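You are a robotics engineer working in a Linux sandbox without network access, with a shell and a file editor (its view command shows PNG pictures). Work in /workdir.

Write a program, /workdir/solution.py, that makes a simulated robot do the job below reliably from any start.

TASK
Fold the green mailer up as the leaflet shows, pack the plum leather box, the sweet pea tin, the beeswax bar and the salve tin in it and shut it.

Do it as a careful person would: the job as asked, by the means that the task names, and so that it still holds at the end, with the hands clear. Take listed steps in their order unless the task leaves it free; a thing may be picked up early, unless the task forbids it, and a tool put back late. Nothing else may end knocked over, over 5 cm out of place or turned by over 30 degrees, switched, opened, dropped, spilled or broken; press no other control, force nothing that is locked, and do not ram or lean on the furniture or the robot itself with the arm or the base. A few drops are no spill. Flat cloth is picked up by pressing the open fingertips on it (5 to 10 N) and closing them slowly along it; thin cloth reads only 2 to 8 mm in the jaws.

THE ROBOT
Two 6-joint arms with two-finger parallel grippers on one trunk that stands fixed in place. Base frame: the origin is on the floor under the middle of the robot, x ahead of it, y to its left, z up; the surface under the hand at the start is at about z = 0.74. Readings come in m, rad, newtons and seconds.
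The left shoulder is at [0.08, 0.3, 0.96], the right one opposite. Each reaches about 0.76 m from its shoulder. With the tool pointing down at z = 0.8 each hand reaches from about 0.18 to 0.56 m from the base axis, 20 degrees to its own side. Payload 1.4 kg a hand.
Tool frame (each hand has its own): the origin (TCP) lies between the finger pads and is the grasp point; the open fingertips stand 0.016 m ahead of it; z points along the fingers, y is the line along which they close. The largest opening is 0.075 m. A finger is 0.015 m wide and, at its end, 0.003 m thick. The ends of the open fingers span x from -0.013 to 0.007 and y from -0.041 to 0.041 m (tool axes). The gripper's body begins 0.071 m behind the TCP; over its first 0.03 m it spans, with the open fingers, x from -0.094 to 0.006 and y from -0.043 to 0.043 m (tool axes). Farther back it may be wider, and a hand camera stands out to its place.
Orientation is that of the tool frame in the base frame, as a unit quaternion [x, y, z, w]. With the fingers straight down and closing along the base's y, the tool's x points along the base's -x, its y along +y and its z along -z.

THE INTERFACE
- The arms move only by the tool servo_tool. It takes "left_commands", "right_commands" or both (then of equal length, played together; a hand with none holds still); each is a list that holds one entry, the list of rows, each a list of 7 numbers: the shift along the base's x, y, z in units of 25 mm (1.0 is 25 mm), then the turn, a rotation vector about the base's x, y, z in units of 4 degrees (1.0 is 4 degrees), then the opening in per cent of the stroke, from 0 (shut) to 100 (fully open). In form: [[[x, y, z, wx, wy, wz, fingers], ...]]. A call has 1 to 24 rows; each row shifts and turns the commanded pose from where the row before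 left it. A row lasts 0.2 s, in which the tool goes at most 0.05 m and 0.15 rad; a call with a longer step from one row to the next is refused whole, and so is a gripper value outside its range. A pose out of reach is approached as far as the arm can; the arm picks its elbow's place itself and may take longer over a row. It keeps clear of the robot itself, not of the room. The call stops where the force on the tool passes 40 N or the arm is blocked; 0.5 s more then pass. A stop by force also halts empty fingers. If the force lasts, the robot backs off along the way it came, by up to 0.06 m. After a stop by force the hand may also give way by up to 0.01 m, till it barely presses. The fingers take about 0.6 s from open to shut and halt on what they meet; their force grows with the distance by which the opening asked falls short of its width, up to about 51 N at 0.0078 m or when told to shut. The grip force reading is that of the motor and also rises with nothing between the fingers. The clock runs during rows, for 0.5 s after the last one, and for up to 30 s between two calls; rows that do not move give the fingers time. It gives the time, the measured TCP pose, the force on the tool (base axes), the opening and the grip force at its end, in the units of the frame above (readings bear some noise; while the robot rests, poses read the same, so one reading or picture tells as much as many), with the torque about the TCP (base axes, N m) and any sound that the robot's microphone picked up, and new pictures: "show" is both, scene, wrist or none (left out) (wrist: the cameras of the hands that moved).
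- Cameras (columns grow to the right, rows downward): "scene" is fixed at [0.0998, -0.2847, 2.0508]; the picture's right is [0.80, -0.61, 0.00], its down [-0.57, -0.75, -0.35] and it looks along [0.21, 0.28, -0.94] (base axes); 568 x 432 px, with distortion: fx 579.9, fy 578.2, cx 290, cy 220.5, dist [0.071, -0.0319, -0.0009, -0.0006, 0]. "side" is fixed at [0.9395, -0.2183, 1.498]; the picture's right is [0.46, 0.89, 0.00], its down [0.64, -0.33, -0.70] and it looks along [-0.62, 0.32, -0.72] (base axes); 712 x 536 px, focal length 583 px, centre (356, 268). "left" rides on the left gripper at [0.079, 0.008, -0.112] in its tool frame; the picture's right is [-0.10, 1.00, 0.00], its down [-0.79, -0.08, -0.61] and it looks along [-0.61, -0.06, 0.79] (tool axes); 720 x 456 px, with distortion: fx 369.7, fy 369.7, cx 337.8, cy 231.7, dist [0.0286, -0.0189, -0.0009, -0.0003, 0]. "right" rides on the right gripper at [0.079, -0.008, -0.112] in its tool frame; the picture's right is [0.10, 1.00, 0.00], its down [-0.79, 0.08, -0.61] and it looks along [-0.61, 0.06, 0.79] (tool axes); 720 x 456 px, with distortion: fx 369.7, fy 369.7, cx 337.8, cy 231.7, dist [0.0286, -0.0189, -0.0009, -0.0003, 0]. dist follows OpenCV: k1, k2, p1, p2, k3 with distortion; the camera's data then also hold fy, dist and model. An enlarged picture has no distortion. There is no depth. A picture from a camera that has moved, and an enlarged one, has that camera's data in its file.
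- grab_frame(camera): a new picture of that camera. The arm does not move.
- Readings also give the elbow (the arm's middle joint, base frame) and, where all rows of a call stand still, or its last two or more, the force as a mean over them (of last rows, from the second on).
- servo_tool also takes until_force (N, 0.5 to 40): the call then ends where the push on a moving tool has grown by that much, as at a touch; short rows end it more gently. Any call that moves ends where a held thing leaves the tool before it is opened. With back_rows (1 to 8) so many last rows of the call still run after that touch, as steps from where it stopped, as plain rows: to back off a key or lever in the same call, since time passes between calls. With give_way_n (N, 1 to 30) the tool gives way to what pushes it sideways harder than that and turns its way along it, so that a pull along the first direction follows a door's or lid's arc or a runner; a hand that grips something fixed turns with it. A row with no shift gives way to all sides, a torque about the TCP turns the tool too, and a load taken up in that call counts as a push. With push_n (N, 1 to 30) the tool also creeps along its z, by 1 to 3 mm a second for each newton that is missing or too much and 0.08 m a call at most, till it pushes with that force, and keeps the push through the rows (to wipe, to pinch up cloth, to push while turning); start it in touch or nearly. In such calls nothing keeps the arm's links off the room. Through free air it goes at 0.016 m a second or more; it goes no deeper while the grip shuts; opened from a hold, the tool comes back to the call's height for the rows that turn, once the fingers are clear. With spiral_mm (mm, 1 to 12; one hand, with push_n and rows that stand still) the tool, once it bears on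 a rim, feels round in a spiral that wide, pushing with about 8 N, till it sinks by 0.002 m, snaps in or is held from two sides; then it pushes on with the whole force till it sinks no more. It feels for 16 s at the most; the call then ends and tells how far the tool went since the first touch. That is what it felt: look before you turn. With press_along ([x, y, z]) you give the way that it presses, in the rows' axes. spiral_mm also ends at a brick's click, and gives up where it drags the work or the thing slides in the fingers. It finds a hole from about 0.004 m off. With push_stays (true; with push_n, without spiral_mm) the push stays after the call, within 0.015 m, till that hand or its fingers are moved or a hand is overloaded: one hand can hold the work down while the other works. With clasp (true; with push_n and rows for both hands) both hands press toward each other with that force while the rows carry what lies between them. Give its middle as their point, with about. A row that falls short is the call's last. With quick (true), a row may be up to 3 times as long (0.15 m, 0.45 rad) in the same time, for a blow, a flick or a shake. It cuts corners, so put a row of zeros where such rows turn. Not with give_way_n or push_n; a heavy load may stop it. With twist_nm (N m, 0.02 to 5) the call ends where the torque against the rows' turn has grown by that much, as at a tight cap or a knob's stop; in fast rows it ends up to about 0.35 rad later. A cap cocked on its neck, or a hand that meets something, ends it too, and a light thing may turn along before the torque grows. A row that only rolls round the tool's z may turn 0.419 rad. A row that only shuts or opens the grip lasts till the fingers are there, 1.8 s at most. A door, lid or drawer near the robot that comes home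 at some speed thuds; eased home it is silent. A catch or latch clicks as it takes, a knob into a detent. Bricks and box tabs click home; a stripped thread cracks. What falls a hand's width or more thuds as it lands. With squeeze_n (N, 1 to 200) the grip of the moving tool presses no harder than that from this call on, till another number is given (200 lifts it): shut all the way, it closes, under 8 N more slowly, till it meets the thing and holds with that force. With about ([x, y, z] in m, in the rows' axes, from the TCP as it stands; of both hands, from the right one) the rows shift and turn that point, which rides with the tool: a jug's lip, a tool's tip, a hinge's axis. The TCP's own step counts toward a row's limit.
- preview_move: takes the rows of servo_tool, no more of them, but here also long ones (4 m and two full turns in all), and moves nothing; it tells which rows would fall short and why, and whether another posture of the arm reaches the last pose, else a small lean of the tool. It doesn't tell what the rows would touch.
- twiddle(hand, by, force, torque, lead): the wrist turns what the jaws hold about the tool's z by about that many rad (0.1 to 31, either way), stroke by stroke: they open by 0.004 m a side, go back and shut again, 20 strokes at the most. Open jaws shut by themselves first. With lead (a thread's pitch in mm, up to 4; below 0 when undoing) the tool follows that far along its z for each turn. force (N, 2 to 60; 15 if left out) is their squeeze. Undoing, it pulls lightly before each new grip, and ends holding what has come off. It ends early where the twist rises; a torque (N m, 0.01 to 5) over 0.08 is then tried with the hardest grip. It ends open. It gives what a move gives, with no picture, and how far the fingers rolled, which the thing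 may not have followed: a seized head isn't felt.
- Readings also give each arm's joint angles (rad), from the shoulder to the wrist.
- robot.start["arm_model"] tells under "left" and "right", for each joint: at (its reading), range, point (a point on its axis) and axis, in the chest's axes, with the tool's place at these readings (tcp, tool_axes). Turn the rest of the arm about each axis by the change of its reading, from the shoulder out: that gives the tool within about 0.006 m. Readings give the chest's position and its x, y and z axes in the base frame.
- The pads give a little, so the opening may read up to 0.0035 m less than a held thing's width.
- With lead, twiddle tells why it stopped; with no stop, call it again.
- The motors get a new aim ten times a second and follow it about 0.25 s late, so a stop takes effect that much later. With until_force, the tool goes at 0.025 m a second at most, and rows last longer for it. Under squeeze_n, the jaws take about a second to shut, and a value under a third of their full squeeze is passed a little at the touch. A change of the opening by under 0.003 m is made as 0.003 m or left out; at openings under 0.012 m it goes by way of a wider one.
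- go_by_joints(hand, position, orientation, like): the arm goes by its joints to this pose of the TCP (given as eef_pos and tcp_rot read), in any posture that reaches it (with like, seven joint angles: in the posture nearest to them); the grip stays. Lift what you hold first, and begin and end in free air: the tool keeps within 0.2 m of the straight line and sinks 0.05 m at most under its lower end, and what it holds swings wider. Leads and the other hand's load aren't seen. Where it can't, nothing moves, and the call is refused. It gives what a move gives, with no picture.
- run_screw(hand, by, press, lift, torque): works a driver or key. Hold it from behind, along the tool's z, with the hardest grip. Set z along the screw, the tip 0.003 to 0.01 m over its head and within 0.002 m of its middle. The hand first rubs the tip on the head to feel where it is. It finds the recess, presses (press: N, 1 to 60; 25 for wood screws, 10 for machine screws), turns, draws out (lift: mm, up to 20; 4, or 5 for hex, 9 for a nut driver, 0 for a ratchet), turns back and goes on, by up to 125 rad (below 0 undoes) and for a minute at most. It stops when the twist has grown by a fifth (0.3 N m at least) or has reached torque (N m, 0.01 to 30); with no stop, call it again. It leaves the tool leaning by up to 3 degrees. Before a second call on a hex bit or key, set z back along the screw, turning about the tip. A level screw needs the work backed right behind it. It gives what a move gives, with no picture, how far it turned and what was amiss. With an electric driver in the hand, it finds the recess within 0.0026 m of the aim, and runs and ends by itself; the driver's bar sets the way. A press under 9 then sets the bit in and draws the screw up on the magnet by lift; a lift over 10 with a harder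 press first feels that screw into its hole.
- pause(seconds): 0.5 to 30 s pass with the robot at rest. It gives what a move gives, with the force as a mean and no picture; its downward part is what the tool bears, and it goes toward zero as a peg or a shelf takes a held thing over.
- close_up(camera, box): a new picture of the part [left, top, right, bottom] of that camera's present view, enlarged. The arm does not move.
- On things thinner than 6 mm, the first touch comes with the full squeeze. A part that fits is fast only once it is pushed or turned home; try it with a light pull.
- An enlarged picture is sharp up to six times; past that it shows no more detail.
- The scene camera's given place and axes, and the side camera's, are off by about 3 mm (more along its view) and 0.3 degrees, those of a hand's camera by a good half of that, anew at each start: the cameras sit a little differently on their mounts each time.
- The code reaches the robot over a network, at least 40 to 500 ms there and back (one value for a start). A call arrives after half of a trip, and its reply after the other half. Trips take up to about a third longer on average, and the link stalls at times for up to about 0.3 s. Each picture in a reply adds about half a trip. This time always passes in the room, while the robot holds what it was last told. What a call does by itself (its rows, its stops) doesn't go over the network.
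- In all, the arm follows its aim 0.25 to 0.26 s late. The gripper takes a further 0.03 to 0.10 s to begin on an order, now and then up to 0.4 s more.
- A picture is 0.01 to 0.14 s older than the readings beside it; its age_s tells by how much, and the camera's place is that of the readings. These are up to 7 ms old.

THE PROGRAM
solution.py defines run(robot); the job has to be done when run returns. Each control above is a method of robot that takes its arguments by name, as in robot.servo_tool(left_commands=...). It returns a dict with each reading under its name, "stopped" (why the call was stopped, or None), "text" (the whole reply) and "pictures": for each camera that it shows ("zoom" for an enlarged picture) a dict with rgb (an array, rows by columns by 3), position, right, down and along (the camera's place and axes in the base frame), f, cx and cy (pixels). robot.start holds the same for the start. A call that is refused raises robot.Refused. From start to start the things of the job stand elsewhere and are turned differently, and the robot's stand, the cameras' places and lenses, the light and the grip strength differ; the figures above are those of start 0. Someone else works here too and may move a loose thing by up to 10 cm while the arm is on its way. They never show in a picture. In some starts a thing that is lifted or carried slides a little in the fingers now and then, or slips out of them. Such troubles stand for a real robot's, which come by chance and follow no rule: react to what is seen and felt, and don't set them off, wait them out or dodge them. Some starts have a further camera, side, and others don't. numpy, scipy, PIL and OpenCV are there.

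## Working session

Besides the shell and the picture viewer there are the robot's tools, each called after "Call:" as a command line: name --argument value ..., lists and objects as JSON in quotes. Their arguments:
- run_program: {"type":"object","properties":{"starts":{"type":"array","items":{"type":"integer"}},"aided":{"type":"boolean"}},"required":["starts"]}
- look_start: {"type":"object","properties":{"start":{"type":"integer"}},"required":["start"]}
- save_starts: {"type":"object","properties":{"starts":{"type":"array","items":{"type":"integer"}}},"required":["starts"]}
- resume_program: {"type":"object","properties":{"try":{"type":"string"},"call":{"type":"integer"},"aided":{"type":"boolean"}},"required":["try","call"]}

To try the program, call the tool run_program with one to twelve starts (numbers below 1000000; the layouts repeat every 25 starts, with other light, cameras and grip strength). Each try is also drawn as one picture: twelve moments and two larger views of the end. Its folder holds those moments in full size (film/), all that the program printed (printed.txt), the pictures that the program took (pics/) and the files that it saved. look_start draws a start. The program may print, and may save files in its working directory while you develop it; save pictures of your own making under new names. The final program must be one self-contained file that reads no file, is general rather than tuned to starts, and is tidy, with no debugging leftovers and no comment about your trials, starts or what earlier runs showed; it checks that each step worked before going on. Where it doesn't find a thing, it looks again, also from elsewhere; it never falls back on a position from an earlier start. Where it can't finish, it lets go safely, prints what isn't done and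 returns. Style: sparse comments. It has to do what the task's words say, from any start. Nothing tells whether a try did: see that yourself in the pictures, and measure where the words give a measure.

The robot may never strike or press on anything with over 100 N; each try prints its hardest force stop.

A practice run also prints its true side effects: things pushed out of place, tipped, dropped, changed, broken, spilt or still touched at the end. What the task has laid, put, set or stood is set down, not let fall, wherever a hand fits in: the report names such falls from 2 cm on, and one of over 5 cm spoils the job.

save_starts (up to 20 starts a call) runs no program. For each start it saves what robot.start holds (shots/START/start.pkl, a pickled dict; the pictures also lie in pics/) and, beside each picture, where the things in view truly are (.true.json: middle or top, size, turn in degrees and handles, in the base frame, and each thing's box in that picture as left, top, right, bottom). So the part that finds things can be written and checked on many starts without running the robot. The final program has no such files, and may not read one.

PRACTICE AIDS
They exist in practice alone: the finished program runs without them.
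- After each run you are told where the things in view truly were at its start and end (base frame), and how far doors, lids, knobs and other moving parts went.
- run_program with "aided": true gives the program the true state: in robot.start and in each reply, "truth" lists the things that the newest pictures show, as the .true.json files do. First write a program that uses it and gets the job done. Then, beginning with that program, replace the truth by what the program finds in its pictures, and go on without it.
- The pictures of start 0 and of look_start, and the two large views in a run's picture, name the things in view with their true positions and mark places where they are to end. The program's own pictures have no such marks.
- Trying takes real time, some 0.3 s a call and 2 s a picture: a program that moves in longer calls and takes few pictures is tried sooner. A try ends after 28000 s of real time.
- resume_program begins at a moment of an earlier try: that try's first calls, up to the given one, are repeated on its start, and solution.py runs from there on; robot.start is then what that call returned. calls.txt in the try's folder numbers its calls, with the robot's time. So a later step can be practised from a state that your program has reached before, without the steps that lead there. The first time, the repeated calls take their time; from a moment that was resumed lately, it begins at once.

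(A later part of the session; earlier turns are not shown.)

```bash
cd /workdir; cat src/a_core.py src/b_model.py src/c_space.py
```

```text
import re
from collections import Counter
from contextlib import suppress
from itertools import chain, product
from operator import itemgetter

import cv2
import numpy as np
from scipy.spatial.transform import Rotation as Rot

HANDS = ('left', 'right')
SIDE = {'left': 1, 'right': -1}
OTHER = {'left': 'right', 'right': 'left'}
EX, EY, EZ = np.eye(3)
TABLE_Z = 0.74
rad, deg = np.radians, np.degrees


class Failure(Exception):
    pass


class Stopped(Failure):
    pass


class NoPlan(Failure):
    pass


def mm(*values):
    return np.array(values, float) / 1000


def unit(v):
    return np.asarray(v, float) / np.linalg.norm(v)


def rot(axis, angle):
    return cv2.Rodrigues(np.asarray(axis, float) * float(angle))[0]


def rotvec(R):
    return Rot.from_matrix(R).as_rotvec()


def pose(R=np.eye(3), p=(0, 0, 0)):
    T = np.zeros(np.broadcast_shapes(np.shape(R)[:-2], np.shape(p)[:-1]) + (4, 4))
    T[..., :3, :3], T[..., :3, 3], T[..., 3, 3] = R, p, 1
    return T


def inv(T):
    return pose(T[:3, :3].T, -T[:3, :3].T @ T[:3, 3])


def apply(T, X):
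    return np.asarray(X, float) @ T[:3, :3].T + T[:3, 3]


def hinge(point, axis, angle):
    R = rot(axis, angle)
    return pose(R, point - R @ point)


def shifted(T, by):
    return pose(p=by) @ T


def between(A, B, t):
    turn = rotvec(B[:3, :3] @ A[:3, :3].T)
    return pose(rot(turn, t) @ A[:3, :3], A[:3, 3] + t * (B[:3, 3] - A[:3, 3]))


def distance(A, B):
    return np.linalg.norm(A[:3, 3] - B[:3, 3]), np.linalg.norm(rotvec(A[:3, :3] @ B[:3, :3].T))


def heading(T):
    return np.arctan2(T[1, 0], T[0, 0])


def steps(first, last, size):
    return np.linspace(first, last, max(2, int(np.ceil(abs(last - first) / size)) + 1))


Q_MIN = np.array([-2.583, -1.536, 0.035, -1.536, 0.035, -2.059])
Q_MAX = np.array([3.019, 2.059, 3.054, 1.536, 3.107, 2.059])
STIFFNESS = np.array([80, 80, 80, 10, 10, 10.0])
UPPER_ARM, FOREARM = 0.264, np.hypot(0.245, 0.06)
DOWN = np.diag([-1.0, 1.0, -1.0])
TIP, PALM, SLANT = mm(0, 0, 16), mm(6, 0, -71), mm(-33, 0, -6.4)
STROKE = 0.075


def joint_frames(hand, q):
    """Tool pose, and a point and the axis of each joint."""
    s = SIDE[hand]
    q0, q1, q2, q3, q4, q5 = np.moveaxis(q, -1, 0)[..., None]
    ahead = np.cos(q0) * EX - s * np.sin(q0) * EY
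    across = np.cos(q0) * EY + s * np.sin(q0) * EX

    def slanted(angle):
        return np.sin(angle) * ahead + np.cos(angle) * EZ

    foot = 0 * ahead + (0.06, 0.3 * s, 0.96)
    shoulder = foot + 0.02 * ahead
    elbow = shoulder + UPPER_ARM * slanted(q1)
    top = elbow + 0.245 * slanted(q1 + q2) + 0.06 * slanted(q1 + q2 - np.pi / 2)
    down, forward = slanted(q1 + q2 + q3), slanted(q1 + q2 + q3 - np.pi / 2)
    wrist = top + 0.074 * down
    z, side = np.sin(q4) * down - s * np.cos(q4) * across, np.sin(q4) * across + s * np.cos(q4) * down
    x, y = -np.cos(q5) * forward - s * np.sin(q5) * side, np.cos(q5) * side - s * np.sin(q5) * forward
    return (pose(np.stack([x, y, z], -1), wrist + 0.044 * x + 0.1663 * z),
            np.stack([foot, shoulder, elbow, top, wrist, wrist], -2),
            np.stack([0 * ahead - s * EZ, across, across, across, s * forward, -s * z], -2))


def give(hand, q, push, contact=TIP):
    """How far the soft joints' aims must lead for this point of the tool to exert this force."""
    T, points, axes = joint_frames(hand, q)
    tip = T[..., None, :3, :] @ (*contact, 1)
    return np.cross(axes, tip - points) @ np.asarray(push, float) / STIFFNESS


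def solve_joints(hand, T):
    """Elbow-up joint angles for tool poses; the elbow's angle is negative where the arm is too short."""
    s = SIDE[hand]
    x, y, z = np.moveaxis(T[..., :3, :] @ (-0.044, 0, -0.1663, 1) - (0.06, 0.3 * s, 0.96), -1, 0)
    yaw = np.arctan2(y, x)
    R = T[..., :3, :3] @ DOWN
    cos, sin = np.cos(yaw)[..., None], np.sin(yaw)[..., None]
    ahead, across = cos * R[..., 0, :] + sin * R[..., 1, :], cos * R[..., 1, :] - sin * R[..., 0, :]
    pitch = np.arctan2(ahead[..., 2], R[..., 2, 2])
    lean = -np.arcsin(np.clip(across[..., 2], -1, 1))
    roll = np.arctan2(across[..., 0], across[..., 1])
    u, v = np.hypot(x, y) - 0.02 + 0.074 * np.sin(pitch), z + 0.074 * np.cos(pitch)
    c = (u * u + v * v - UPPER_ARM ** 2 - FOREARM ** 2) / (2 * UPPER_ARM * FOREARM)
    bend = np.arccos(np.clip(c, -1, 1))
    shoulder = np.arctan2(u, v) - np.arctan2(FOREARM * np.sin(bend), UPPER_ARM + FOREARM * np.cos(bend))
    elbow = np.where(c > 1, -c, bend + np.arctan2(0.06, 0.245))
    return np.stack([-s * yaw, shoulder, elbow, pitch + np.pi - shoulder - elbow, np.pi / 2 + s * lean, s * roll], -1)


def joint_room(q):
    """How far the joints are from their limits, and the elbow and the wrist from lying straight."""
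    return np.min([np.minimum(q - Q_MIN, Q_MAX - q).min(-1), q[..., 2] - 0.5, q[..., 4] - 0.09], 0)


# The blank, in its own frame: origin under the middle of the floor, x toward the lid, y to the left.
CARD = 0.0028


class Panel:
    def __init__(self, parent, point, axis, outline, holes=()):
        self.parent, self.axis, self.point = parent, np.array(axis, float), mm(*point, 500 * CARD)
        self.rings = [np.array(ring, float) / 1000 for ring in (outline, *holes)]
        self.length = np.ptp(self.rings[0] @ self.axis[:2])
        hull = cv2.convexHull(np.array(outline, np.float32))[:, 0] / 1000
        sides = np.roll(hull, -1, 0) - hull
        self.walls = np.c_[sides[:, 1], -sides[:, 0]] / np.linalg.norm(sides, axis=1)[:, None]
        self.limits = (self.walls * hull).sum(1)
        spots, normals = [], []
        for k, ring in enumerate(self.rings):
            ahead = np.roll(ring, -1, 0)
            sense = np.sign((ring[:, 0] * ahead[:, 1] - ring[:, 1] * ahead[:, 0]).sum()) * (-1 if k else 1)
            for a, b in zip(ring, ahead):
                n = int(round(np.linalg.norm(b - a) / 0.005))
                for t in (np.arange(n) + 0.5) / max(n, 1):
                    spots.append([*(a + t * (b - a)), 0])
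                    normals.append(sense * unit([b[1] - a[1], a[0] - b[0], 0]))
        self.spots, self.normals = np.array(spots), np.array(normals)
        self.corners = np.r_[np.c_[hull, 0 * hull[:, 0]], self.spots[::5]] + CARD / 2 * EZ

    def beyond(self, flat):
        return (self.walls @ flat.T - self.limits[:, None]).max(0)


def make_panels():
    def both(half):
        return half + [(x, -y) for x, y in half[::-1]]

    def wide(half):
        return half + [(-x, y) for x, y in half[::-1]]

    slots = [[(a * 21.5, b * 98.8), (a * 49, b * 98.8), (a * 49, b * 104), (a * 21.5, b * 104)]
             for a in (1, -1) for b in (1, -1)]
    panels = {
        'floor': Panel(None, (0, 0), EZ, both([(-66.5, 108.2), (66.5, 108.2)]), slots),
        'front': Panel('floor', (-66.5, 0), EY, both(
            [(-123.3, 2), (-124.8, 5.6), (-128.4, 9.5), (-134, 11.3), (-134, 105), (-66.5, 105)])),
        'back': Panel('floor', (66.5, 0), -EY, both([(66.5, 105), (134.2, 105)])),
        'lid': Panel('back', (134.2, 0), -EY, both([(134.2, 97.5), (263.5, 97.5)])),
        'tuck': Panel('lid', (263.5, 0), -EY, both(
            [(263.5, 91.8), (302, 91.8), (311, 90.3), (317.7, 86.5), (323.3, 78.8), (325, 70)]))}
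    ear = [(70, 104.8), (70, 162.5), (73.5, 166.6), (116, 166.6), (129, 142.5), (131.3, 104.8)]
    for hand, s in SIDE.items():
        for name, parent, at, outline in (
                ('front ear', 'front', 104.8, [(-x, y) for x, y in ear]),
                ('back ear', 'back', 104.8, ear),
                ('outer', 'floor', 108.2, wide([(68, 108.2), (68, 176.3)])),
                ('top', hand + ' outer', 176.3, wide([(64, 176.3), (64, 183.1)])),
                ('inner', hand + ' top', 183.1, wide([(62.8, 183.1), (60.5, 248.3)])),
                ('wing', 'lid', 96, [(137, 96), (139, 106.5), (143, 115), (151, 126), (162.3, 136.3),
                                     (191.8, 155.2), (235.8, 155.2), (257.6, 96)])):
            panels[f'{hand} {name}'] = Panel(parent, (0, s * at), s * EX, [(x, s * y) for x, y in outline])
    for name, panel in panels.items():
        outside = (panel.spots + 0.0007 * panel.normals)[:, :2]
        panel.cut = np.all([other.beyond(outside) > 0 for other in panels.values() if other is not panel], 0)
        panel.chain = [] if panel.parent is None else panels[panel.parent].chain + [name]
    return panels


PANELS = make_panels()
FOLDS = [name for name in PANELS if name != 'floor']


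def panel_poses(M, angles):
    """Pose of each panel, from the floor's pose and the fold angles in degrees."""
    poses = {'floor': M}
    for name in FOLDS:
        panel = PANELS[name]
        poses[name] = poses[panel.parent] @ hinge(panel.point, panel.axis, rad(angles.get(name, 0)))
    return poses


def first_hit(eye, targets, poses, skip=None):
    """How far along each ray (1 at its target) the first panel lies."""
    nearest = np.full(len(targets), np.inf)
    for name, T in poses.items():
        if name != skip:
            start = (eye - T[:3, 3]) @ T[:3, :3]
            rays = (targets - eye) @ T[:3, :3]
            t = (np.clip(start[2], 0, CARD) - start[2]) / (rays[:, 2] + 1e-12)
            hit = (t > 0) & (PANELS[name].beyond(start[:2] + t[:, None] * rays[:, :2]) < 0)
            nearest[hit] = np.minimum(nearest[hit], t[hit])
    return nearest


def finger_balls():
    """Rows of x, y (outward from the pad), z and radius in mm."""
    balls = []
    for z, r, n in ((14.5, 1.5, 3), (8, 2, 3), (0, 2.4, 4), (-10, 3, 5), (-22, 5, 5), (-36, 8, 5), (-52, 11, 5), (-64, 12, 5)):
        slant = max(-94, -6 - (16 - z) * 88 / 73)
        for t in np.linspace(0, 1, n):
            thick = max(min(r, 3), r * (1 - 0.4 * t))
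            balls.append((6 - r + t * (slant + 1.5 * thick - 6 + r), thick, z, thick))
    return balls


def tool_balls(hand, finger, rail):
    """Centres, radii and the jaw that carries each."""
    eye = np.array([90, 8 * SIDE[hand], -122])
    balls = [(x, jaw * y, z, r, jaw) for x, y, z, r in finger for jaw in (1, -1)]
    balls += [(*ball, 0) for ball in rail]
    balls += [(-44, 0, -115, 32, 0), (-44, 0, -140, 33, 0), (-44, 0, -170, 42, 0), (*eye, 20, 0)]
    balls += [(*(eye * (t, t, 1)), 10, 0) for t in (0, 0.22, 0.44, 0.66)]
    balls = np.array(balls, float)
    return balls[:, :3] / 1000, balls[:, 3] / 1000, balls[:, 4]


FINE = {hand: tool_balls(hand, finger_balls(),
                         [(x, y, -86, 15) for x in (-79, -56, -32, -9) for y in (-28, 0, 28)]
                         + [(x, y, -78, 7) for x in (-87, -1) for y in (-36, 36)]) for hand in HANDS}
COARSE = {hand: tool_balls(hand, [(-3, 2, 4, 13), (-17, 5, -22, 24), (-14, 10, -55, 25), (-48, 9, -50, 24), (-81, 11, -64, 19)],
                           [(x, y, -85, 28) for x in (-74, -14) for y in (-23, 23)]) for hand in HANDS}
LINK_RADII = mm(41, 42, 41, 35, 35, 35, 52, 52, 46, 38, 38, 38)


def body(hand, q, gap, model):
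    """Centres and radii of balls that cover the hand and the arm, for several sets of joint angles."""
    centres, radii, jaws = model[hand]
    centres = centres + np.outer(jaws * gap / 2, EY)
    T, points, axes = joint_frames(hand, np.reshape(q, (-1, 6)))
    _, shoulder, elbow, top, wrist, _ = points.transpose(1, 0, 2)
    knee = elbow + (top - elbow) * 0.29 + np.cross(top - elbow, axes[:, 1]) * 0.175
    links = [wrist + 0.063 * SIDE[hand] * axes[:, 4], (wrist + top) / 2] + [top + t * (knee - top) for t in (0, 0.24, 0.48, 0.72, 1)]
    links += [(knee + elbow) / 2] + [elbow + t * (shoulder - elbow) for t in (0, 0.25, 0.5, 0.75)]
    tool = centres @ T[:, :3, :3].transpose(0, 2, 1) + T[:, None, :3, 3]
    return np.concatenate([tool, np.stack(links, 1)], 1), np.r_[radii, LINK_RADII]


def box_distance(X, T, half):
    beyond = np.abs(apply(inv(T), X)) - half
    return np.linalg.norm(np.maximum(beyond, 0), axis=-1) + np.minimum(beyond.max(-1), 0)


STAND = [(pose(p=(0.025, 0, 0.82)), mm(135, 440, 30)), (pose(p=(-0.1, 0, 1.2)), mm(40, 40, 400))]
MARGINS = np.r_[np.clip(0.14 * np.linalg.norm(FINE['left'][0] - TIP, axis=1) - 0.003, -0.002, 0.014), np.full(len(LINK_RADII), 0.016)]
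ARM_MARGIN, STAND_MARGIN = 0.024, 0.016
TIGHT = 100


def stand_room(X, radii):
    return np.min([(box_distance(X[:, :-3], *box) - radii[:-3]).min(1) for box in STAND], 0)


def apart(left, right):
    (X, a), (Y, b) = left, right
    return (np.linalg.norm(X[:, :, None] - Y[:, None], axis=-1) - a[:, None] - b).min((1, 2))


def overlap(X, radii, others):
    flat, (centres, sizes) = X.reshape(-1, 3).astype(np.float32), (np.float32(part) for part in others)
    room = np.sqrt(np.abs((flat ** 2).sum(1) + (centres ** 2).sum(1)[:, None] - 2 * centres @ flat.T)) - sizes[:, None]
    return (radii - room.min(0).reshape(X.shape[:2])).max(1)


class Space:
    """What a hand keeps clear of: the table, panels, boxes, the robot's stand and the other arm.

    The arms keep apart both where they are and where their aims lead, as the robot's own check asks."""

    def __init__(self, panels, boxes, cargo, arm=None, lead=None):
        self.panels, self.boxes, self.cargo, self.arm, self.lead = panels, boxes, cargo, arm, lead

    def beside(self, hand, T, gap, push=(0, 0, 0)):
        q = solve_joints(hand, T)
        arm, lead = ((X[0], radii) for X, radii in (body(hand, a, gap, COARSE) for a in (q, q + give(hand, q, push))))
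        return Space(self.panels, self.boxes, self.cargo, arm, lead)

    def room(self, X, reach):
        room = X[:, 2] - TABLE_Z
        for T, half in self.boxes:
            near = np.flatnonzero(X[:, 2] < T[2, 3] + np.abs(T[2, :3]) @ half + reach)
            room[near] = np.minimum(room[near], box_distance(X[near], T, half))
        for name, T in self.panels.items():
            off = np.abs(X @ T[:3, 2] - T[:3, 3] @ T[:3, 2] - CARD / 2) - CARD / 2
            near = np.flatnonzero(off < reach)
            flat = (X[near] - T[:3, 3]) @ T[:3, :2]
            beyond = PANELS[name].beyond(flat)
            room[near] = np.minimum(room[near], np.hypot(np.maximum(beyond, 0), np.maximum(off[near], 0)))
        return room

    def pierced(self, hand, T, gap):
        """For sequences of tool poses: at which of them a finger has passed through a panel."""
        centres, _, jaws = FINE[hand]
        X = (centres + np.outer(jaws * gap / 2, EY)) @ np.swapaxes(T[..., :3, :3], -1, -2) + T[..., None, :3, 3]
        hits = np.zeros(X.shape[:-1], bool)[..., 1:, :]
        for name, frame in self.panels.items():
            local = apply(inv(frame), X) - CARD / 2 * EZ
            before, after = local[..., :-1, :, :], local[..., 1:, :, :]
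            over = before[..., 2] * after[..., 2] < 0
            before, after = before[over], after[over]
            flat = (before + (after - before) * before[:, 2:] / (before - after)[:, 2:])[:, :2]
            hits[over] |= PANELS[name].beyond(flat) < 0.002
        return np.cumsum(hits.any(-1), -1) > 0

    def cost(self, hand, T, gap, extra=0.0, push=(0, 0, 0)):
        """Roughly the square, in mm, of how much room is missing at each tool pose; over TIGHT is too little."""
        q = solve_joints(hand, T)
        cost = (np.maximum(0.16 - joint_room(q), 0) * 75) ** 2
        live = np.flatnonzero(cost < 400)
        cost[cost >= 400] = 1e4
        if not len(live):
            return cost
        places = [(q[live], self.arm)]
        if np.any(push) or self.arm and np.any(self.arm[0] != self.lead[0]):
            lead = q[live] + give(hand, q[live], push)
            cost[live] += (np.maximum(0.06 - joint_room(lead), 0) * 100) ** 2
            places.append((lead, self.lead))
        lack = np.zeros(len(live))
        for angles, other in places:
            X, radii = body(hand, angles, gap, COARSE)
            lack = np.maximum(lack, STAND_MARGIN - stand_room(X, radii))
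            if other:
                lack = np.maximum(lack, overlap(X, radii, other) + ARM_MARGIN + extra)
        cost[live] += (800 * lack) ** 2
        live = live[cost[live] < 400]
        X, radii = body(hand, q[live], gap, FINE)
        reach = np.tile(radii + MARGINS + extra, len(live))
        lack = 1000 * np.maximum(reach - self.room(X.reshape(-1, 3), reach), 0).reshape(X.shape[:2])
        cost[live] += 0.7 * lack.max(1, initial=0) ** 2 + 0.15 * (lack ** 2).sum(1)
        if hand in self.cargo and len(live):
            X = self.cargo[hand] @ T[live, :3, :3].transpose(0, 2, 1) + T[live, None, :3, 3]
            room = self.room(X.reshape(-1, 3), 0.014 + extra).reshape(X.shape[:2]).min(1)
            cost[live] += (1000 * np.maximum(0.014 + extra - room, 0)) ** 2
        return cost


def orientations():
    k = np.arange(190) + 0.5
    tilt, bearing = np.arccos(1 - 1.1 * k / len(k)), k * np.pi * (3 - 5 ** 0.5)
    leans = Rot.from_rotvec(np.c_[np.cos(bearing), np.sin(bearing), 0 * k] * tilt[:, None]).as_matrix()
    return np.array([lean @ rot(EZ, roll) @ DOWN for lean in leans for roll in rad(np.arange(0, 360, 15))])


ORIENTATIONS = orientations()
JITTER = Rot.from_rotvec(np.r_[[[0, 0, 0]], np.random.default_rng(0).normal(0, rad(4), (120, 3))]).as_matrix()


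class Station:
    """A moment of a stroke: place(R) gives the tool poses for orientations R, and what each costs."""

    def __init__(self, space, gap=0.0, push=(0, 0, 0), place=None):
        self.place, self.space, self.gap, self.push = place, space, gap, push


def steer(hand, stations):
    """Tool poses through the stations that keep the most room and turn little, and the worst cost among them."""
    options = [ORIENTATIONS] * len(stations)
    for _ in range(3):
        layers, total = [], None
        for station, R in zip(stations, options):
            T, wish = station.place(R)
            T, wish = T[wish < 200], wish[wish < 200]
            cost = station.space.cost(hand, T, station.gap, push=station.push)
            keep = np.flatnonzero(cost < 400)
            if not len(keep):
                return None, np.inf
            T, cost, own = T[keep], cost[keep], (cost + wish)[keep]
            came = None
            if layers:
                now, last = (np.float32(deg(solve_joints(hand, poses))) for poses in (T, layers[-1][0]))
                turn = (now ** 2).sum(1)[:, None] + (last ** 2).sum(1) - 2 * now @ last.T
                through = total.astype(np.float32) + 0.02 * turn + 2 * np.maximum(turn - 26 ** 2, 0)
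                came = through.argmin(1)
                own = own + through[np.arange(len(came)), came]
            layers.append((T, cost, came))
            total = own
        k, path, worst = total.argmin(), [], 0
        for T, cost, came in layers[::-1]:
            path.insert(0, T[k])
            worst = max(worst, cost[k])
            k = None if came is None else came[k]
        options = [JITTER @ T[:3, :3] for T in path]
    if np.abs(np.diff(solve_joints(hand, np.array(path)), axis=0)).max() > rad(32):
        worst = max(worst, 2 * TIGHT)
    return path, worst


def choose(hand, strokes, stations, wish):
    """The best of several whole strokes (stroke, station, 4, 4), and its worst cost."""
    worst, total = np.zeros(len(strokes)), np.array(wish, float)
    for k, station in enumerate(stations):
        live = np.flatnonzero(worst < 400)
        cost = station.space.cost(hand, strokes[live, k], station.gap, push=station.push)
        worst[live] = np.maximum(worst[live], cost)
        total[live] += cost / len(stations)
    best = np.argmin(total + worst)
    return best, worst[best]


def joint_line(hand, A, B, step=0.02):
    a, b = solve_joints(hand, A), solve_joints(hand, B)
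    shift, turn = distance(A, B)
    n = int(np.ceil(max(shift, 0.22 * turn, 0.2 * np.abs(a - b).max(), step) / step))
    return joint_frames(hand, a + np.arange(1, n + 1)[:, None] / n * (b - a))[0]


def route(hand, A, B, gaps, space, extra, tries):
    """A way between two tool poses that is clear for both openings of the jaws, as a list of poses, or None."""
    random = np.random.default_rng(1)
    cramped = {gap: 10 + 1.3 * space.cost(hand, np.array([A, B]), gap, extra) for gap in gaps}

    def clear(T):
        fade = np.clip(1.3 - np.linalg.norm(T[:, None, :3, 3] - [A[:3, 3], B[:3, 3]], axis=2) / 0.03, 0, 1)
        return all(np.all(space.cost(hand, T, gap, extra) < np.maximum((fade * ends).max(1), 20)) for gap, ends in cramped.items())

    def leg(C, D):
        line = np.concatenate([[C], joint_line(hand, C, D, 0.008)])
        return clear(line[::5]) and not any(space.pierced(hand, line, gap).any() for gap in gaps) and clear(line)

    def exits(T):
        ways = (EZ, -T[:3, 2], unit(EZ / 2 - T[:3, 2]), unit(EZ + SIDE[hand] * EY), SIDE[hand] * EY, unit(EZ - EX))
        places = [shifted(T, length * way) for length in (0.04, 0.08, 0.13) for way in ways]
        return [T] + [C for C in places if clear(C[None]) and leg(T, C)]

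    if leg(A, B):
        return list(joint_line(hand, A, B))
    starts, ends = exits(A), exits(B)
    ways = [(C, D) for C in starts for D in ends]
    ways.sort(key=lambda way: sum(distance(*pair)[0] for pair in zip((A, *way), (*way, B))))
    ways = ways[1:40]
    for k in range(tries):
        C, D = starts[random.integers(len(starts))], ends[random.integers(len(ends))]
        via = between(C, D, random.uniform(0.2, 0.8))
        spread = 0.03 + 0.0008 * k
        via = pose(rot(random.normal(0, 4 * spread, 3), 1) @ via[:3, :3],
                   via[:3, 3] + spread * (random.normal(0, 1, 3) + EZ + SIDE[hand] * EY / 2))
        if clear(via[None]):
            ways.append((C, via, D))
    for way in ways:
        if all(leg(C, D) for C, D in zip(way, way[1:])):
            return [T for C, D in zip((A, *way), (*way, B)) if C is not D for T in joint_line(hand, C, D)]
    return None
```

```bash
cd /workdir; cat src/d_view.py
```

```text
TABLE_COLOUR = np.array([160, 140, 120.0])
TABLE_SPOTS = np.array(list(product(np.arange(0.3, 0.67, 0.01), np.arange(-0.33, 0.28, 0.01), [TABLE_Z])))
# A tone is lightness, redness and yellowness, against the table's colour.
TONE_AXES = np.float32([[1 / 3, 1, 0.5], [1 / 3, -1, 0.5], [1 / 3, 0, -1]])
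CHEST = pose(p=(0, 0, 0.96))
CORNERS = np.array([[a, b, c] for a in (-1, 1) for b in (-1, 1) for c in (-1, 1)])


class View:
    """A picture with its camera, and its pixels sorted by colour."""

    def __init__(self, camera, picture, arm=None):
        axes = np.c_[picture['right'], picture['down'], picture['along']]
        self.camera, self.T = camera, pose(Rot.from_matrix(axes).as_matrix(), picture['position'])
        self.mount, self.q = (inv(joint_frames(camera, arm.q)[0]) @ self.T, arm.links) if arm else (self.T, None)
        self.f = np.array([picture['f'], picture.get('fy') or picture['f']])
        self.c = np.array([picture['cx'], picture['cy']]) - 0.5
        self.dist = np.zeros(5) if picture.get('dist') is None else np.array(picture['dist'], float)
        self.rgb = cv2.GaussianBlur(np.asarray(picture['rgb'], np.float32), (0, 0), 0.7)
        self.shape = self.rgb.shape[:2]
        self.hidden = np.zeros(self.shape, np.uint8)

    def pixels(self, X):
        """Pixels of points given in the camera's frame."""
        z = np.maximum(X[..., 2], 0.004)
        x, y = X[..., 0] / z, X[..., 1] / z
        k1, k2, p1, p2, k3 = self.dist
        r2 = np.minimum(x * x + y * y, 1.8)
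        g = 1 + r2 * (k1 + r2 * (k2 + r2 * k3))
        xy = np.stack([x * g + p1 * 2 * x * y + p2 * (r2 + 2 * x * x), y * g + p1 * (r2 + 2 * y * y) + p2 * 2 * x * y], -1)
        return xy * self.f + self.c

    def project(self, X):
        return self.pixels(apply(inv(self.T), X))

    def depth(self, X):
        return (X - self.T[:3, 3]) @ self.T[:3, 2]

    def sample(self, image, uv, outside=0):
        flat = np.ascontiguousarray(uv, np.float32).reshape(-1, 2)
        padded = np.resize(flat, (max(1, -(-len(flat) // 1000)), 1000, 2))
        got = cv2.remap(image, padded, None, cv2.INTER_LINEAR, borderMode=cv2.BORDER_CONSTANT, borderValue=outside)
        return got.reshape((-1,) + image.shape[2:])[:len(flat)].reshape(uv.shape[:-1] + image.shape[2:])

    def shows(self, uv, items=False):
        return self.sample(self.arms if items else self.hidden, uv, 1) == 0

    def hide(self, balls, boxes):
        self.hidden[:] = 0
        if self.camera in HANDS:
            self.hidden[int(0.775 * self.shape[0]):] = 1
        for X, radii in balls:
            for uv, z, r in zip(self.project(X), self.depth(X), radii):
                if z > r + 0.03 and np.abs(uv).max() < 3000:
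                    cv2.circle(self.hidden, tuple(np.round(uv).astype(int)), int(self.f[0] * (1.15 * r + 0.003) / z), 1, -1)
        for k, (T, half) in enumerate(STAND[:1] + boxes):
            X = apply(T, CORNERS * half)
            if self.depth(X).min() > 0.03:
                cv2.fillConvexPoly(self.hidden, cv2.convexHull(np.clip(self.project(X), -9e3, 9e3).astype(np.int32)), 1)
            if k == 0:
                self.arms = self.hidden.copy()

    def balance(self, table):
        """Take the colour cast out by the table's colour, or by the one given where too little of it is seen."""
        uv = self.project(TABLE_SPOTS)
        seen = self.sample(self.rgb, uv[self.shows(uv) & (self.depth(TABLE_SPOTS) > 0.05)])
        seen = seen[(seen[:, 0] + seen[:, 2] > 1.65 * seen[:, 1]) & (seen[:, 1] > 50)]
        self.table = np.median(seen, 0) if len(seen) > 120 else table
        colour = self.rgb / np.float32(self.table)
        self.tone = np.log(colour + 0.12) @ TONE_AXES
        r, g, b = cv2.split(colour * np.float32(TABLE_COLOUR * self.table[1] / TABLE_COLOUR[1]))
        self.tint = g - np.maximum(r, b)
        self.green = self.tint / (np.max([r, g, b], 0) + 12)
        self.greenness = cv2.resize(np.clip(self.green / 0.04 - 1, -1, 1) * (self.hidden == 0), None, fx=0.5, fy=0.5, interpolation=cv2.INTER_AREA)

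    def cover(self, poses):
        """The green less the other colours within the panels' outlines, in square metres at one metre."""
        inside = np.zeros(self.greenness.shape, np.uint8)
        for name, T in poses.items():
            X = apply(inv(self.T) @ T, PANELS[name].corners)
            X = X[X[:, 2] > 0.03]
            if len(X) > 2:
                corners = np.clip(self.pixels(X) - 0.5, -4e3, 4e3) * 8
                cv2.fillConvexPoly(inside, cv2.convexHull(corners.astype(np.int32)), 1, shift=4)
        return self.greenness[inside > 0].sum() * 4 / self.f.prod()

    def edges(self, poses, names):
        """For each panel: the points where its face should be seen to end, and the way out in the picture."""
        eye, found = self.T[:3, 3], []
        for name in names:
            panel, T = PANELS[name], poses[name]
            spots = panel.spots + CARD * EZ * (apply(inv(T), eye)[2] > 0)
            X, out = apply(T, spots), panel.normals @ T[:3, :3].T
            sight = eye - X
            sight /= np.linalg.norm(sight, axis=1)[:, None]
            uv, scale = self.project(X), self.f[0] / np.maximum(self.depth(X), 0.01)
            along = np.cross(T[:3, 2], out)
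            t = self.project(X + 0.001 * along) - uv
            n = np.c_[t[:, 1], -t[:, 0]] / (np.linalg.norm(t, axis=1)[:, None] + 1e-9)
            n *= np.where(((self.project(X + 0.001 * out) - uv) * n).sum(1) < 0, -1, 1)[:, None]
            ok = (self.depth(X) > 0.04) & self.shows(uv) & (np.abs(sight @ T[:3, 2]) * scale > 70)
            across = np.cross(along, sight)
            across *= (np.sign((across * out).sum(1)) / (np.linalg.norm(across, axis=1) + 1e-9))[:, None]
            rim = np.abs((across @ T[:3, 2])) * CARD * scale * ((sight * out).sum(1) > 0) * panel.cut
            found.append((name, spots[ok], X[ok], uv[ok], n[ok], across[ok] / scale[ok, None], rim[ok]))
        edges = []
        for name, spots, X, uv, n, pixel, rim in found:
            if len(X):
                front = first_hit(eye, np.r_[X - 2 * pixel, X + 2.5 * pixel], poses, name).reshape(2, -1)
                ok = (front.min(0) > 0.998) & ((rim > 1.3) | (front[1] == np.inf))
                edges.append((name, spots[ok], uv[ok], n[ok]))
        return edges

    def green_ends(self, uv, n, reach):
        """How far along n the nearest end of the green lies; nan where there is none within reach."""
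        most = int(reach.max())
        offsets = np.arange(-most - 3, most + 4)
        line = uv[:, None] + offsets[:, None] * n[:, None]
        green, tint, clear = self.sample(self.green, line), self.sample(self.tint, line), self.shows(line)
        drop = tint[:, 2:-4] - tint[:, 4:-2]
        before, after = np.maximum(green[:, :-6], green[:, 1:-5]), np.minimum(green[:, 4:-2], green[:, 5:-1])
        good = (before > 0.06) & (after < 0.45 * before) & clear[:, :-6] & clear[:, 6:] & (drop > 3)
        good[:, 1:-1] &= (drop[:, 1:-1] >= drop[:, :-2]) & (drop[:, 1:-1] > drop[:, 2:])
        good[:, [0, -1]] = False
        good &= np.abs(offsets[3:-3]) <= reach[:, None]
        k = np.clip(np.where(good, np.abs(offsets[3:-3]), 1e3).argmin(1), 1, 2 * most - 1)
        a, b, c = (drop[np.arange(len(k)), k + d] for d in (-1, 0, 1))
        return np.where(good.any(1), offsets[k + 3] + 0.5 * (a - c) / np.minimum(a - 2 * b + c, -1e-6), np.nan)


def twists(axes, points):
    return np.c_[axes, np.cross(points, axes)]


def slides(axes):
    return np.c_[np.zeros((len(axes), 3)), axes]


def nudge(T, d):
    return T @ pose(rot(d[3:], 1), d[:3])


class Belief:
    """What is known of the joints' offsets, the cameras' places, the mailer's place and its fold angles."""

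    def __init__(self):
        def mount(shift, turn):
            return [shift / 1000] * 3 + [rad(turn)] * 3

        parts = {'place': [0.015, 0.015, rad(3)], 'scene': mount(5, 0.3), 'side': mount(5, 0.3), 'trunk': mm(5, 3, 3, 3, 5, 25)}
        for hand in HANDS:
            parts.update({hand + ' joints': mm(20, 8, 10, 32, 30, 50), hand: mount(1.7, 0.2), hand + ' play': mount(0.6, 0.14)})
        parts.update({name: [rad(0.1)] for name in FOLDS})
        ends = np.cumsum([len(part) for part in parts.values()])
        self.at = {name: slice(end - len(part), end) for (name, part), end in zip(parts.items(), ends)}
        self.first = np.concatenate(list(parts.values()))
        self.x, self.P, self.locked = np.zeros(ends[-1]), np.diag(self.first ** 2), set()
        self['trunk'][:] = mm(0, 1, -3, 0, -24, 0)
        for hand in HANDS:
            self[hand + ' joints'][:] = mm(0, 10, -6, 0, 0, 0)

    def __getitem__(self, name):
        return self.x[self.at[name]]

    def set(self, name, value, sigma):
        at = self.at[name]
        self.x[at], self.P[at], self.P[:, at] = value, 0, 0
        self.P[at, at] = np.diag(np.broadcast_to(np.square(sigma), at.stop - at.start))

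    def loosen(self, name, sigma):
        at = self.at[name]
        self.P[at, at] += np.diag(np.broadcast_to(np.square(sigma), at.stop - at.start))

    def put(self, M, sigma):
        self.set('place', (*M[:2, 3], heading(M)), (sigma, sigma, 6 * sigma))

    def lock(self, names):
        for name in names:
            self.set(name, rad(90), rad(0.5))
            self.locked.add(name)

    def doubt(self, name):
        return np.sqrt(np.diag(self.P)[self.at[name]])

    @property
    def M(self):
        x, y, yaw = self['place']
        return pose(rot(EZ, yaw), (x, y, TABLE_Z))

    @property
    def angles(self):
        return {name: float(deg(self[name][0])) for name in FOLDS}

    def poses(self, changes=None):
        state = {'floor': self.M, **self.angles, **(changes or {})}
        return panel_poses(state['floor'], state)

    @property
    def trunk(self):
        return nudge(CHEST, self['trunk']) @ inv(CHEST)

    def tool(self, hand, q):
        return self.trunk @ joint_frames(hand, q + self[hand + ' joints'])[0]

    def joints(self, hand, T):
        return solve_joints(hand, inv(self.trunk) @ T) - self[hand + ' joints']

    def aim(self, view):
        """Put the view's camera where it is believed to be; returns how each unknown moves the world in it."""
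        camera, moves = view.camera, np.zeros((len(self.x), 6))
        if camera in HANDS:
            T, points, axes = joint_frames(camera, view.q + self[camera + ' joints'])
            view.T = nudge(self.trunk @ T @ view.mount, self[camera] + self[camera + ' play'])
            moves[self.at[camera + ' joints']] = -twists(axes @ self.trunk[:3, :3].T, apply(self.trunk, points))
            moves[self.at['trunk']] = -np.r_[slides(np.eye(3)), twists(np.eye(3), CHEST[:3, 3])]
        else:
            view.T = nudge(view.mount, self[camera])
        axes = view.T[:3, :3].T
        for name in (camera, camera + ' play'):
            if name in self.at:
                moves[self.at[name]] = -np.r_[slides(axes), twists(axes, view.T[:3, 3])]
        moves[self.at['place']] = np.r_[slides([EX, EY]), twists([EZ], self.M[:3, 3])]
        return moves

    def rows(self, view, moves, poses, name, spots, n):
        X = apply(poses[name], spots)
        uv = view.project(X)
        slope = np.stack([((view.project(X + 1e-4 * e) - uv) * n).sum(1) / 1e-4 for e in np.eye(3)], 1)
        moves = moves.copy()
        for fold in PANELS[name].chain:
            T = poses[fold]
            moves[self.at[fold]] = twists([T[:3, :3] @ PANELS[fold].axis], apply(T, PANELS[fold].point))
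        return np.c_[np.cross(X, slope), slope] @ moves.T, np.hypot(0.6, 0.0004 * np.linalg.norm(slope, axis=1))

    def fit(self, views, schedule=(1, 0.7, 0.5, 0.3, 0.17, 0.08, 0, 0)):
        """Fit all unknowns to the card's edges; returns for each panel how many were expected and found."""
        for hand in HANDS:
            self.set(hand + ' play', 0, self.first[self.at[hand + ' play']])
        prior, root = self.x.copy(), np.linalg.cholesky(self.P + 1e-14 * np.eye(len(self.x)))
        H, u = np.eye(len(prior)), np.zeros(len(prior))
        for share in schedule:
            poses, parts, tally = self.poses(), [], {name: np.zeros(2) for name in PANELS}
            for view in views:
                moves = self.aim(view)
                for name, spots, uv, n in view.edges(poses, PANELS):
                    if len(spots):
                        J, noise = self.rows(view, moves, poses, name, spots, n)
                        J = J @ root
                        reach = np.clip(2.5 * share * np.linalg.norm(J, axis=1), 2 + 2 * noise, 55)
                        off = view.green_ends(uv, n, reach)
                        ok = np.isfinite(off)
                        tally[name] += len(ok), (np.abs(off[ok]) < 2.5 * noise[ok]).sum()
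                        parts.append((J[ok], off[ok], np.maximum(noise, reach / 5)[ok]))
            if not parts:
                break
            J, off, scale = (np.concatenate(part) for part in zip(*parts))
            step = np.zeros(len(u))
            for _ in range(6):
                w = 0.25 / (scale ** 2 + (off - J @ step) ** 2)
                H = J.T @ (w[:, None] * J) + np.eye(len(u))
                step = np.linalg.solve(H, J.T @ (w * off) - u)
            u += step
            self.x = prior + root @ u
        self.P = root @ np.linalg.solve(H, root.T)
        for view in views:
            self.aim(view)
        return tally

    def probes(self, view):
        """Points that should look green (+1) and points round them that should not (-1), in the mailer's frame."""
        poses = self.poses()
        inner = [apply(poses[name], (panel.spots - 0.008 * panel.normals)[::4]) for name, panel in PANELS.items() if 'top' not in name]
        outer = [apply(poses[name], (panel.spots + 0.012 * panel.normals)[::3]) for name, panel in PANELS.items()]
        inner, outer = np.concatenate(inner), np.concatenate(outer)
        outer = outer[first_hit(view.T[:3, 3], outer, poses) == np.inf]
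        weights = np.r_[np.full(len(inner), 1 / len(inner)), np.full(len(outer), -1 / max(len(outer), 1))]
        return apply(inv(self.M), np.r_[inner, outer]), weights

    def search(self, views, span, turn):
        """Move the mailer to where its shape covers the green best; returns how well, from -1 to 1."""
        for step in (0.016, 0.004):
            shifts = np.arange(-span, span + 1e-6, step)
            shifts = np.stack(np.meshgrid(shifts, shifts, [0]), -1).reshape(-1, 1, 3)
            turns = steps(-turn, turn, 5 * step)
            score, seen = np.zeros((2, len(turns), len(shifts)))
            for view in views:
                X, weights = self.probes(view)
                for k, angle in enumerate(turns):
                    uv = view.project(apply(self.M @ pose(rot(EZ, angle)), X) + shifts)
                    score[k] += view.sample(view.greenness, uv / 2) @ weights
                    seen[k] += view.shows(uv) @ np.abs(weights)
            k, best = np.unravel_index((score / np.sqrt(seen + 0.3)).argmax(), score.shape)
            self.x[self.at['place']] += (*shifts[best, 0, :2], turns[k])
            span, turn = step, 5 * step
        self.set('place', self['place'].copy(), (0.005, 0.005, 0.025))
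        return score[k, best] / (seen[k, best] + 0.1)

    def support(self, views, changes):
        """How well the pictures bear these fold angles out, by outline and by edges."""
        names = [name for name, panel in PANELS.items() if set(changes) & set(panel.chain)]
        poses, score = self.poses(changes), 0
        for view in views:
            score += view.cover(poses) * max(view.depth(self.M[:3, 3]), 0.15) ** 2 / 3e-5
            edges = view.edges(poses, names)
            if sum(len(edge[1]) for edge in edges):
                X = np.concatenate([apply(poses[name], spots) for name, spots, _, _ in edges])
                uv, n = (np.concatenate([edge[k] for edge in edges]) for k in (2, 3))
                reach = 2 + 0.0025 * view.f[0] / view.depth(X)
                off = np.nan_to_num(view.green_ends(uv, n, reach), nan=99)
                score += (np.maximum(1 - (off / reach) ** 2, 0) - 0.3).sum()
        return score

    def scan(self, views, fold):
        """Set a fold to the angle that the pictures bear out best."""
        now, doubt = deg(self[fold][0]), max(deg(self.doubt(fold)[0]), 2)

        def best(angles):
            return max(angles, key=lambda angle: self.support(views, {fold: angle}) - 2.5 * np.log1p(((angle - now) / doubt) ** 2 / 2))

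        rough = best([now, *steps(max(now - 70, -30), min(now + 50, 130), 4)])
        self.set(fold, rad(best(rough + np.arange(-3, 4))), rad(min(doubt, 3)))

    def refit(self, views, folds=()):
        """Fit, with a search for these folds' angles and for whatever is not seen where it should be."""
        for name in set(FOLDS) - self.locked:
            self.loosen(name, rad(np.clip(abs(self.angles[name]) / 8, 0.3, 2)))
        self.loosen('place', (0.001, 0.001, 0.005))
        for fold in folds:
            self.scan(views, fold)
        for span in (0.016, 0.128, None):
            x, P = self.x.copy(), self.P.copy()
            tally = self.fit(views)
            lost = [name for name in FOLDS if name not in self.locked and poor(sum(tally[other] for other in FOLDS if name in PANELS[other].chain))]
            astray = poor(sum(count for name, count in tally.items() if abs(sum(self.angles[fold] for fold in PANELS[name].chain)) < 4))
            if not span or len(views) < 2 or not astray and (span > 0.1 or not lost):
                return tally
            self.x, self.P = x, P
            for view in views:
                self.aim(view)
            if astray:
                self.search(views, span, 4 * span)
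            for fold in lost:
                self.scan(views, fold)


def poor(count):
    return count[1] < 0.55 * count[0] - 2
```

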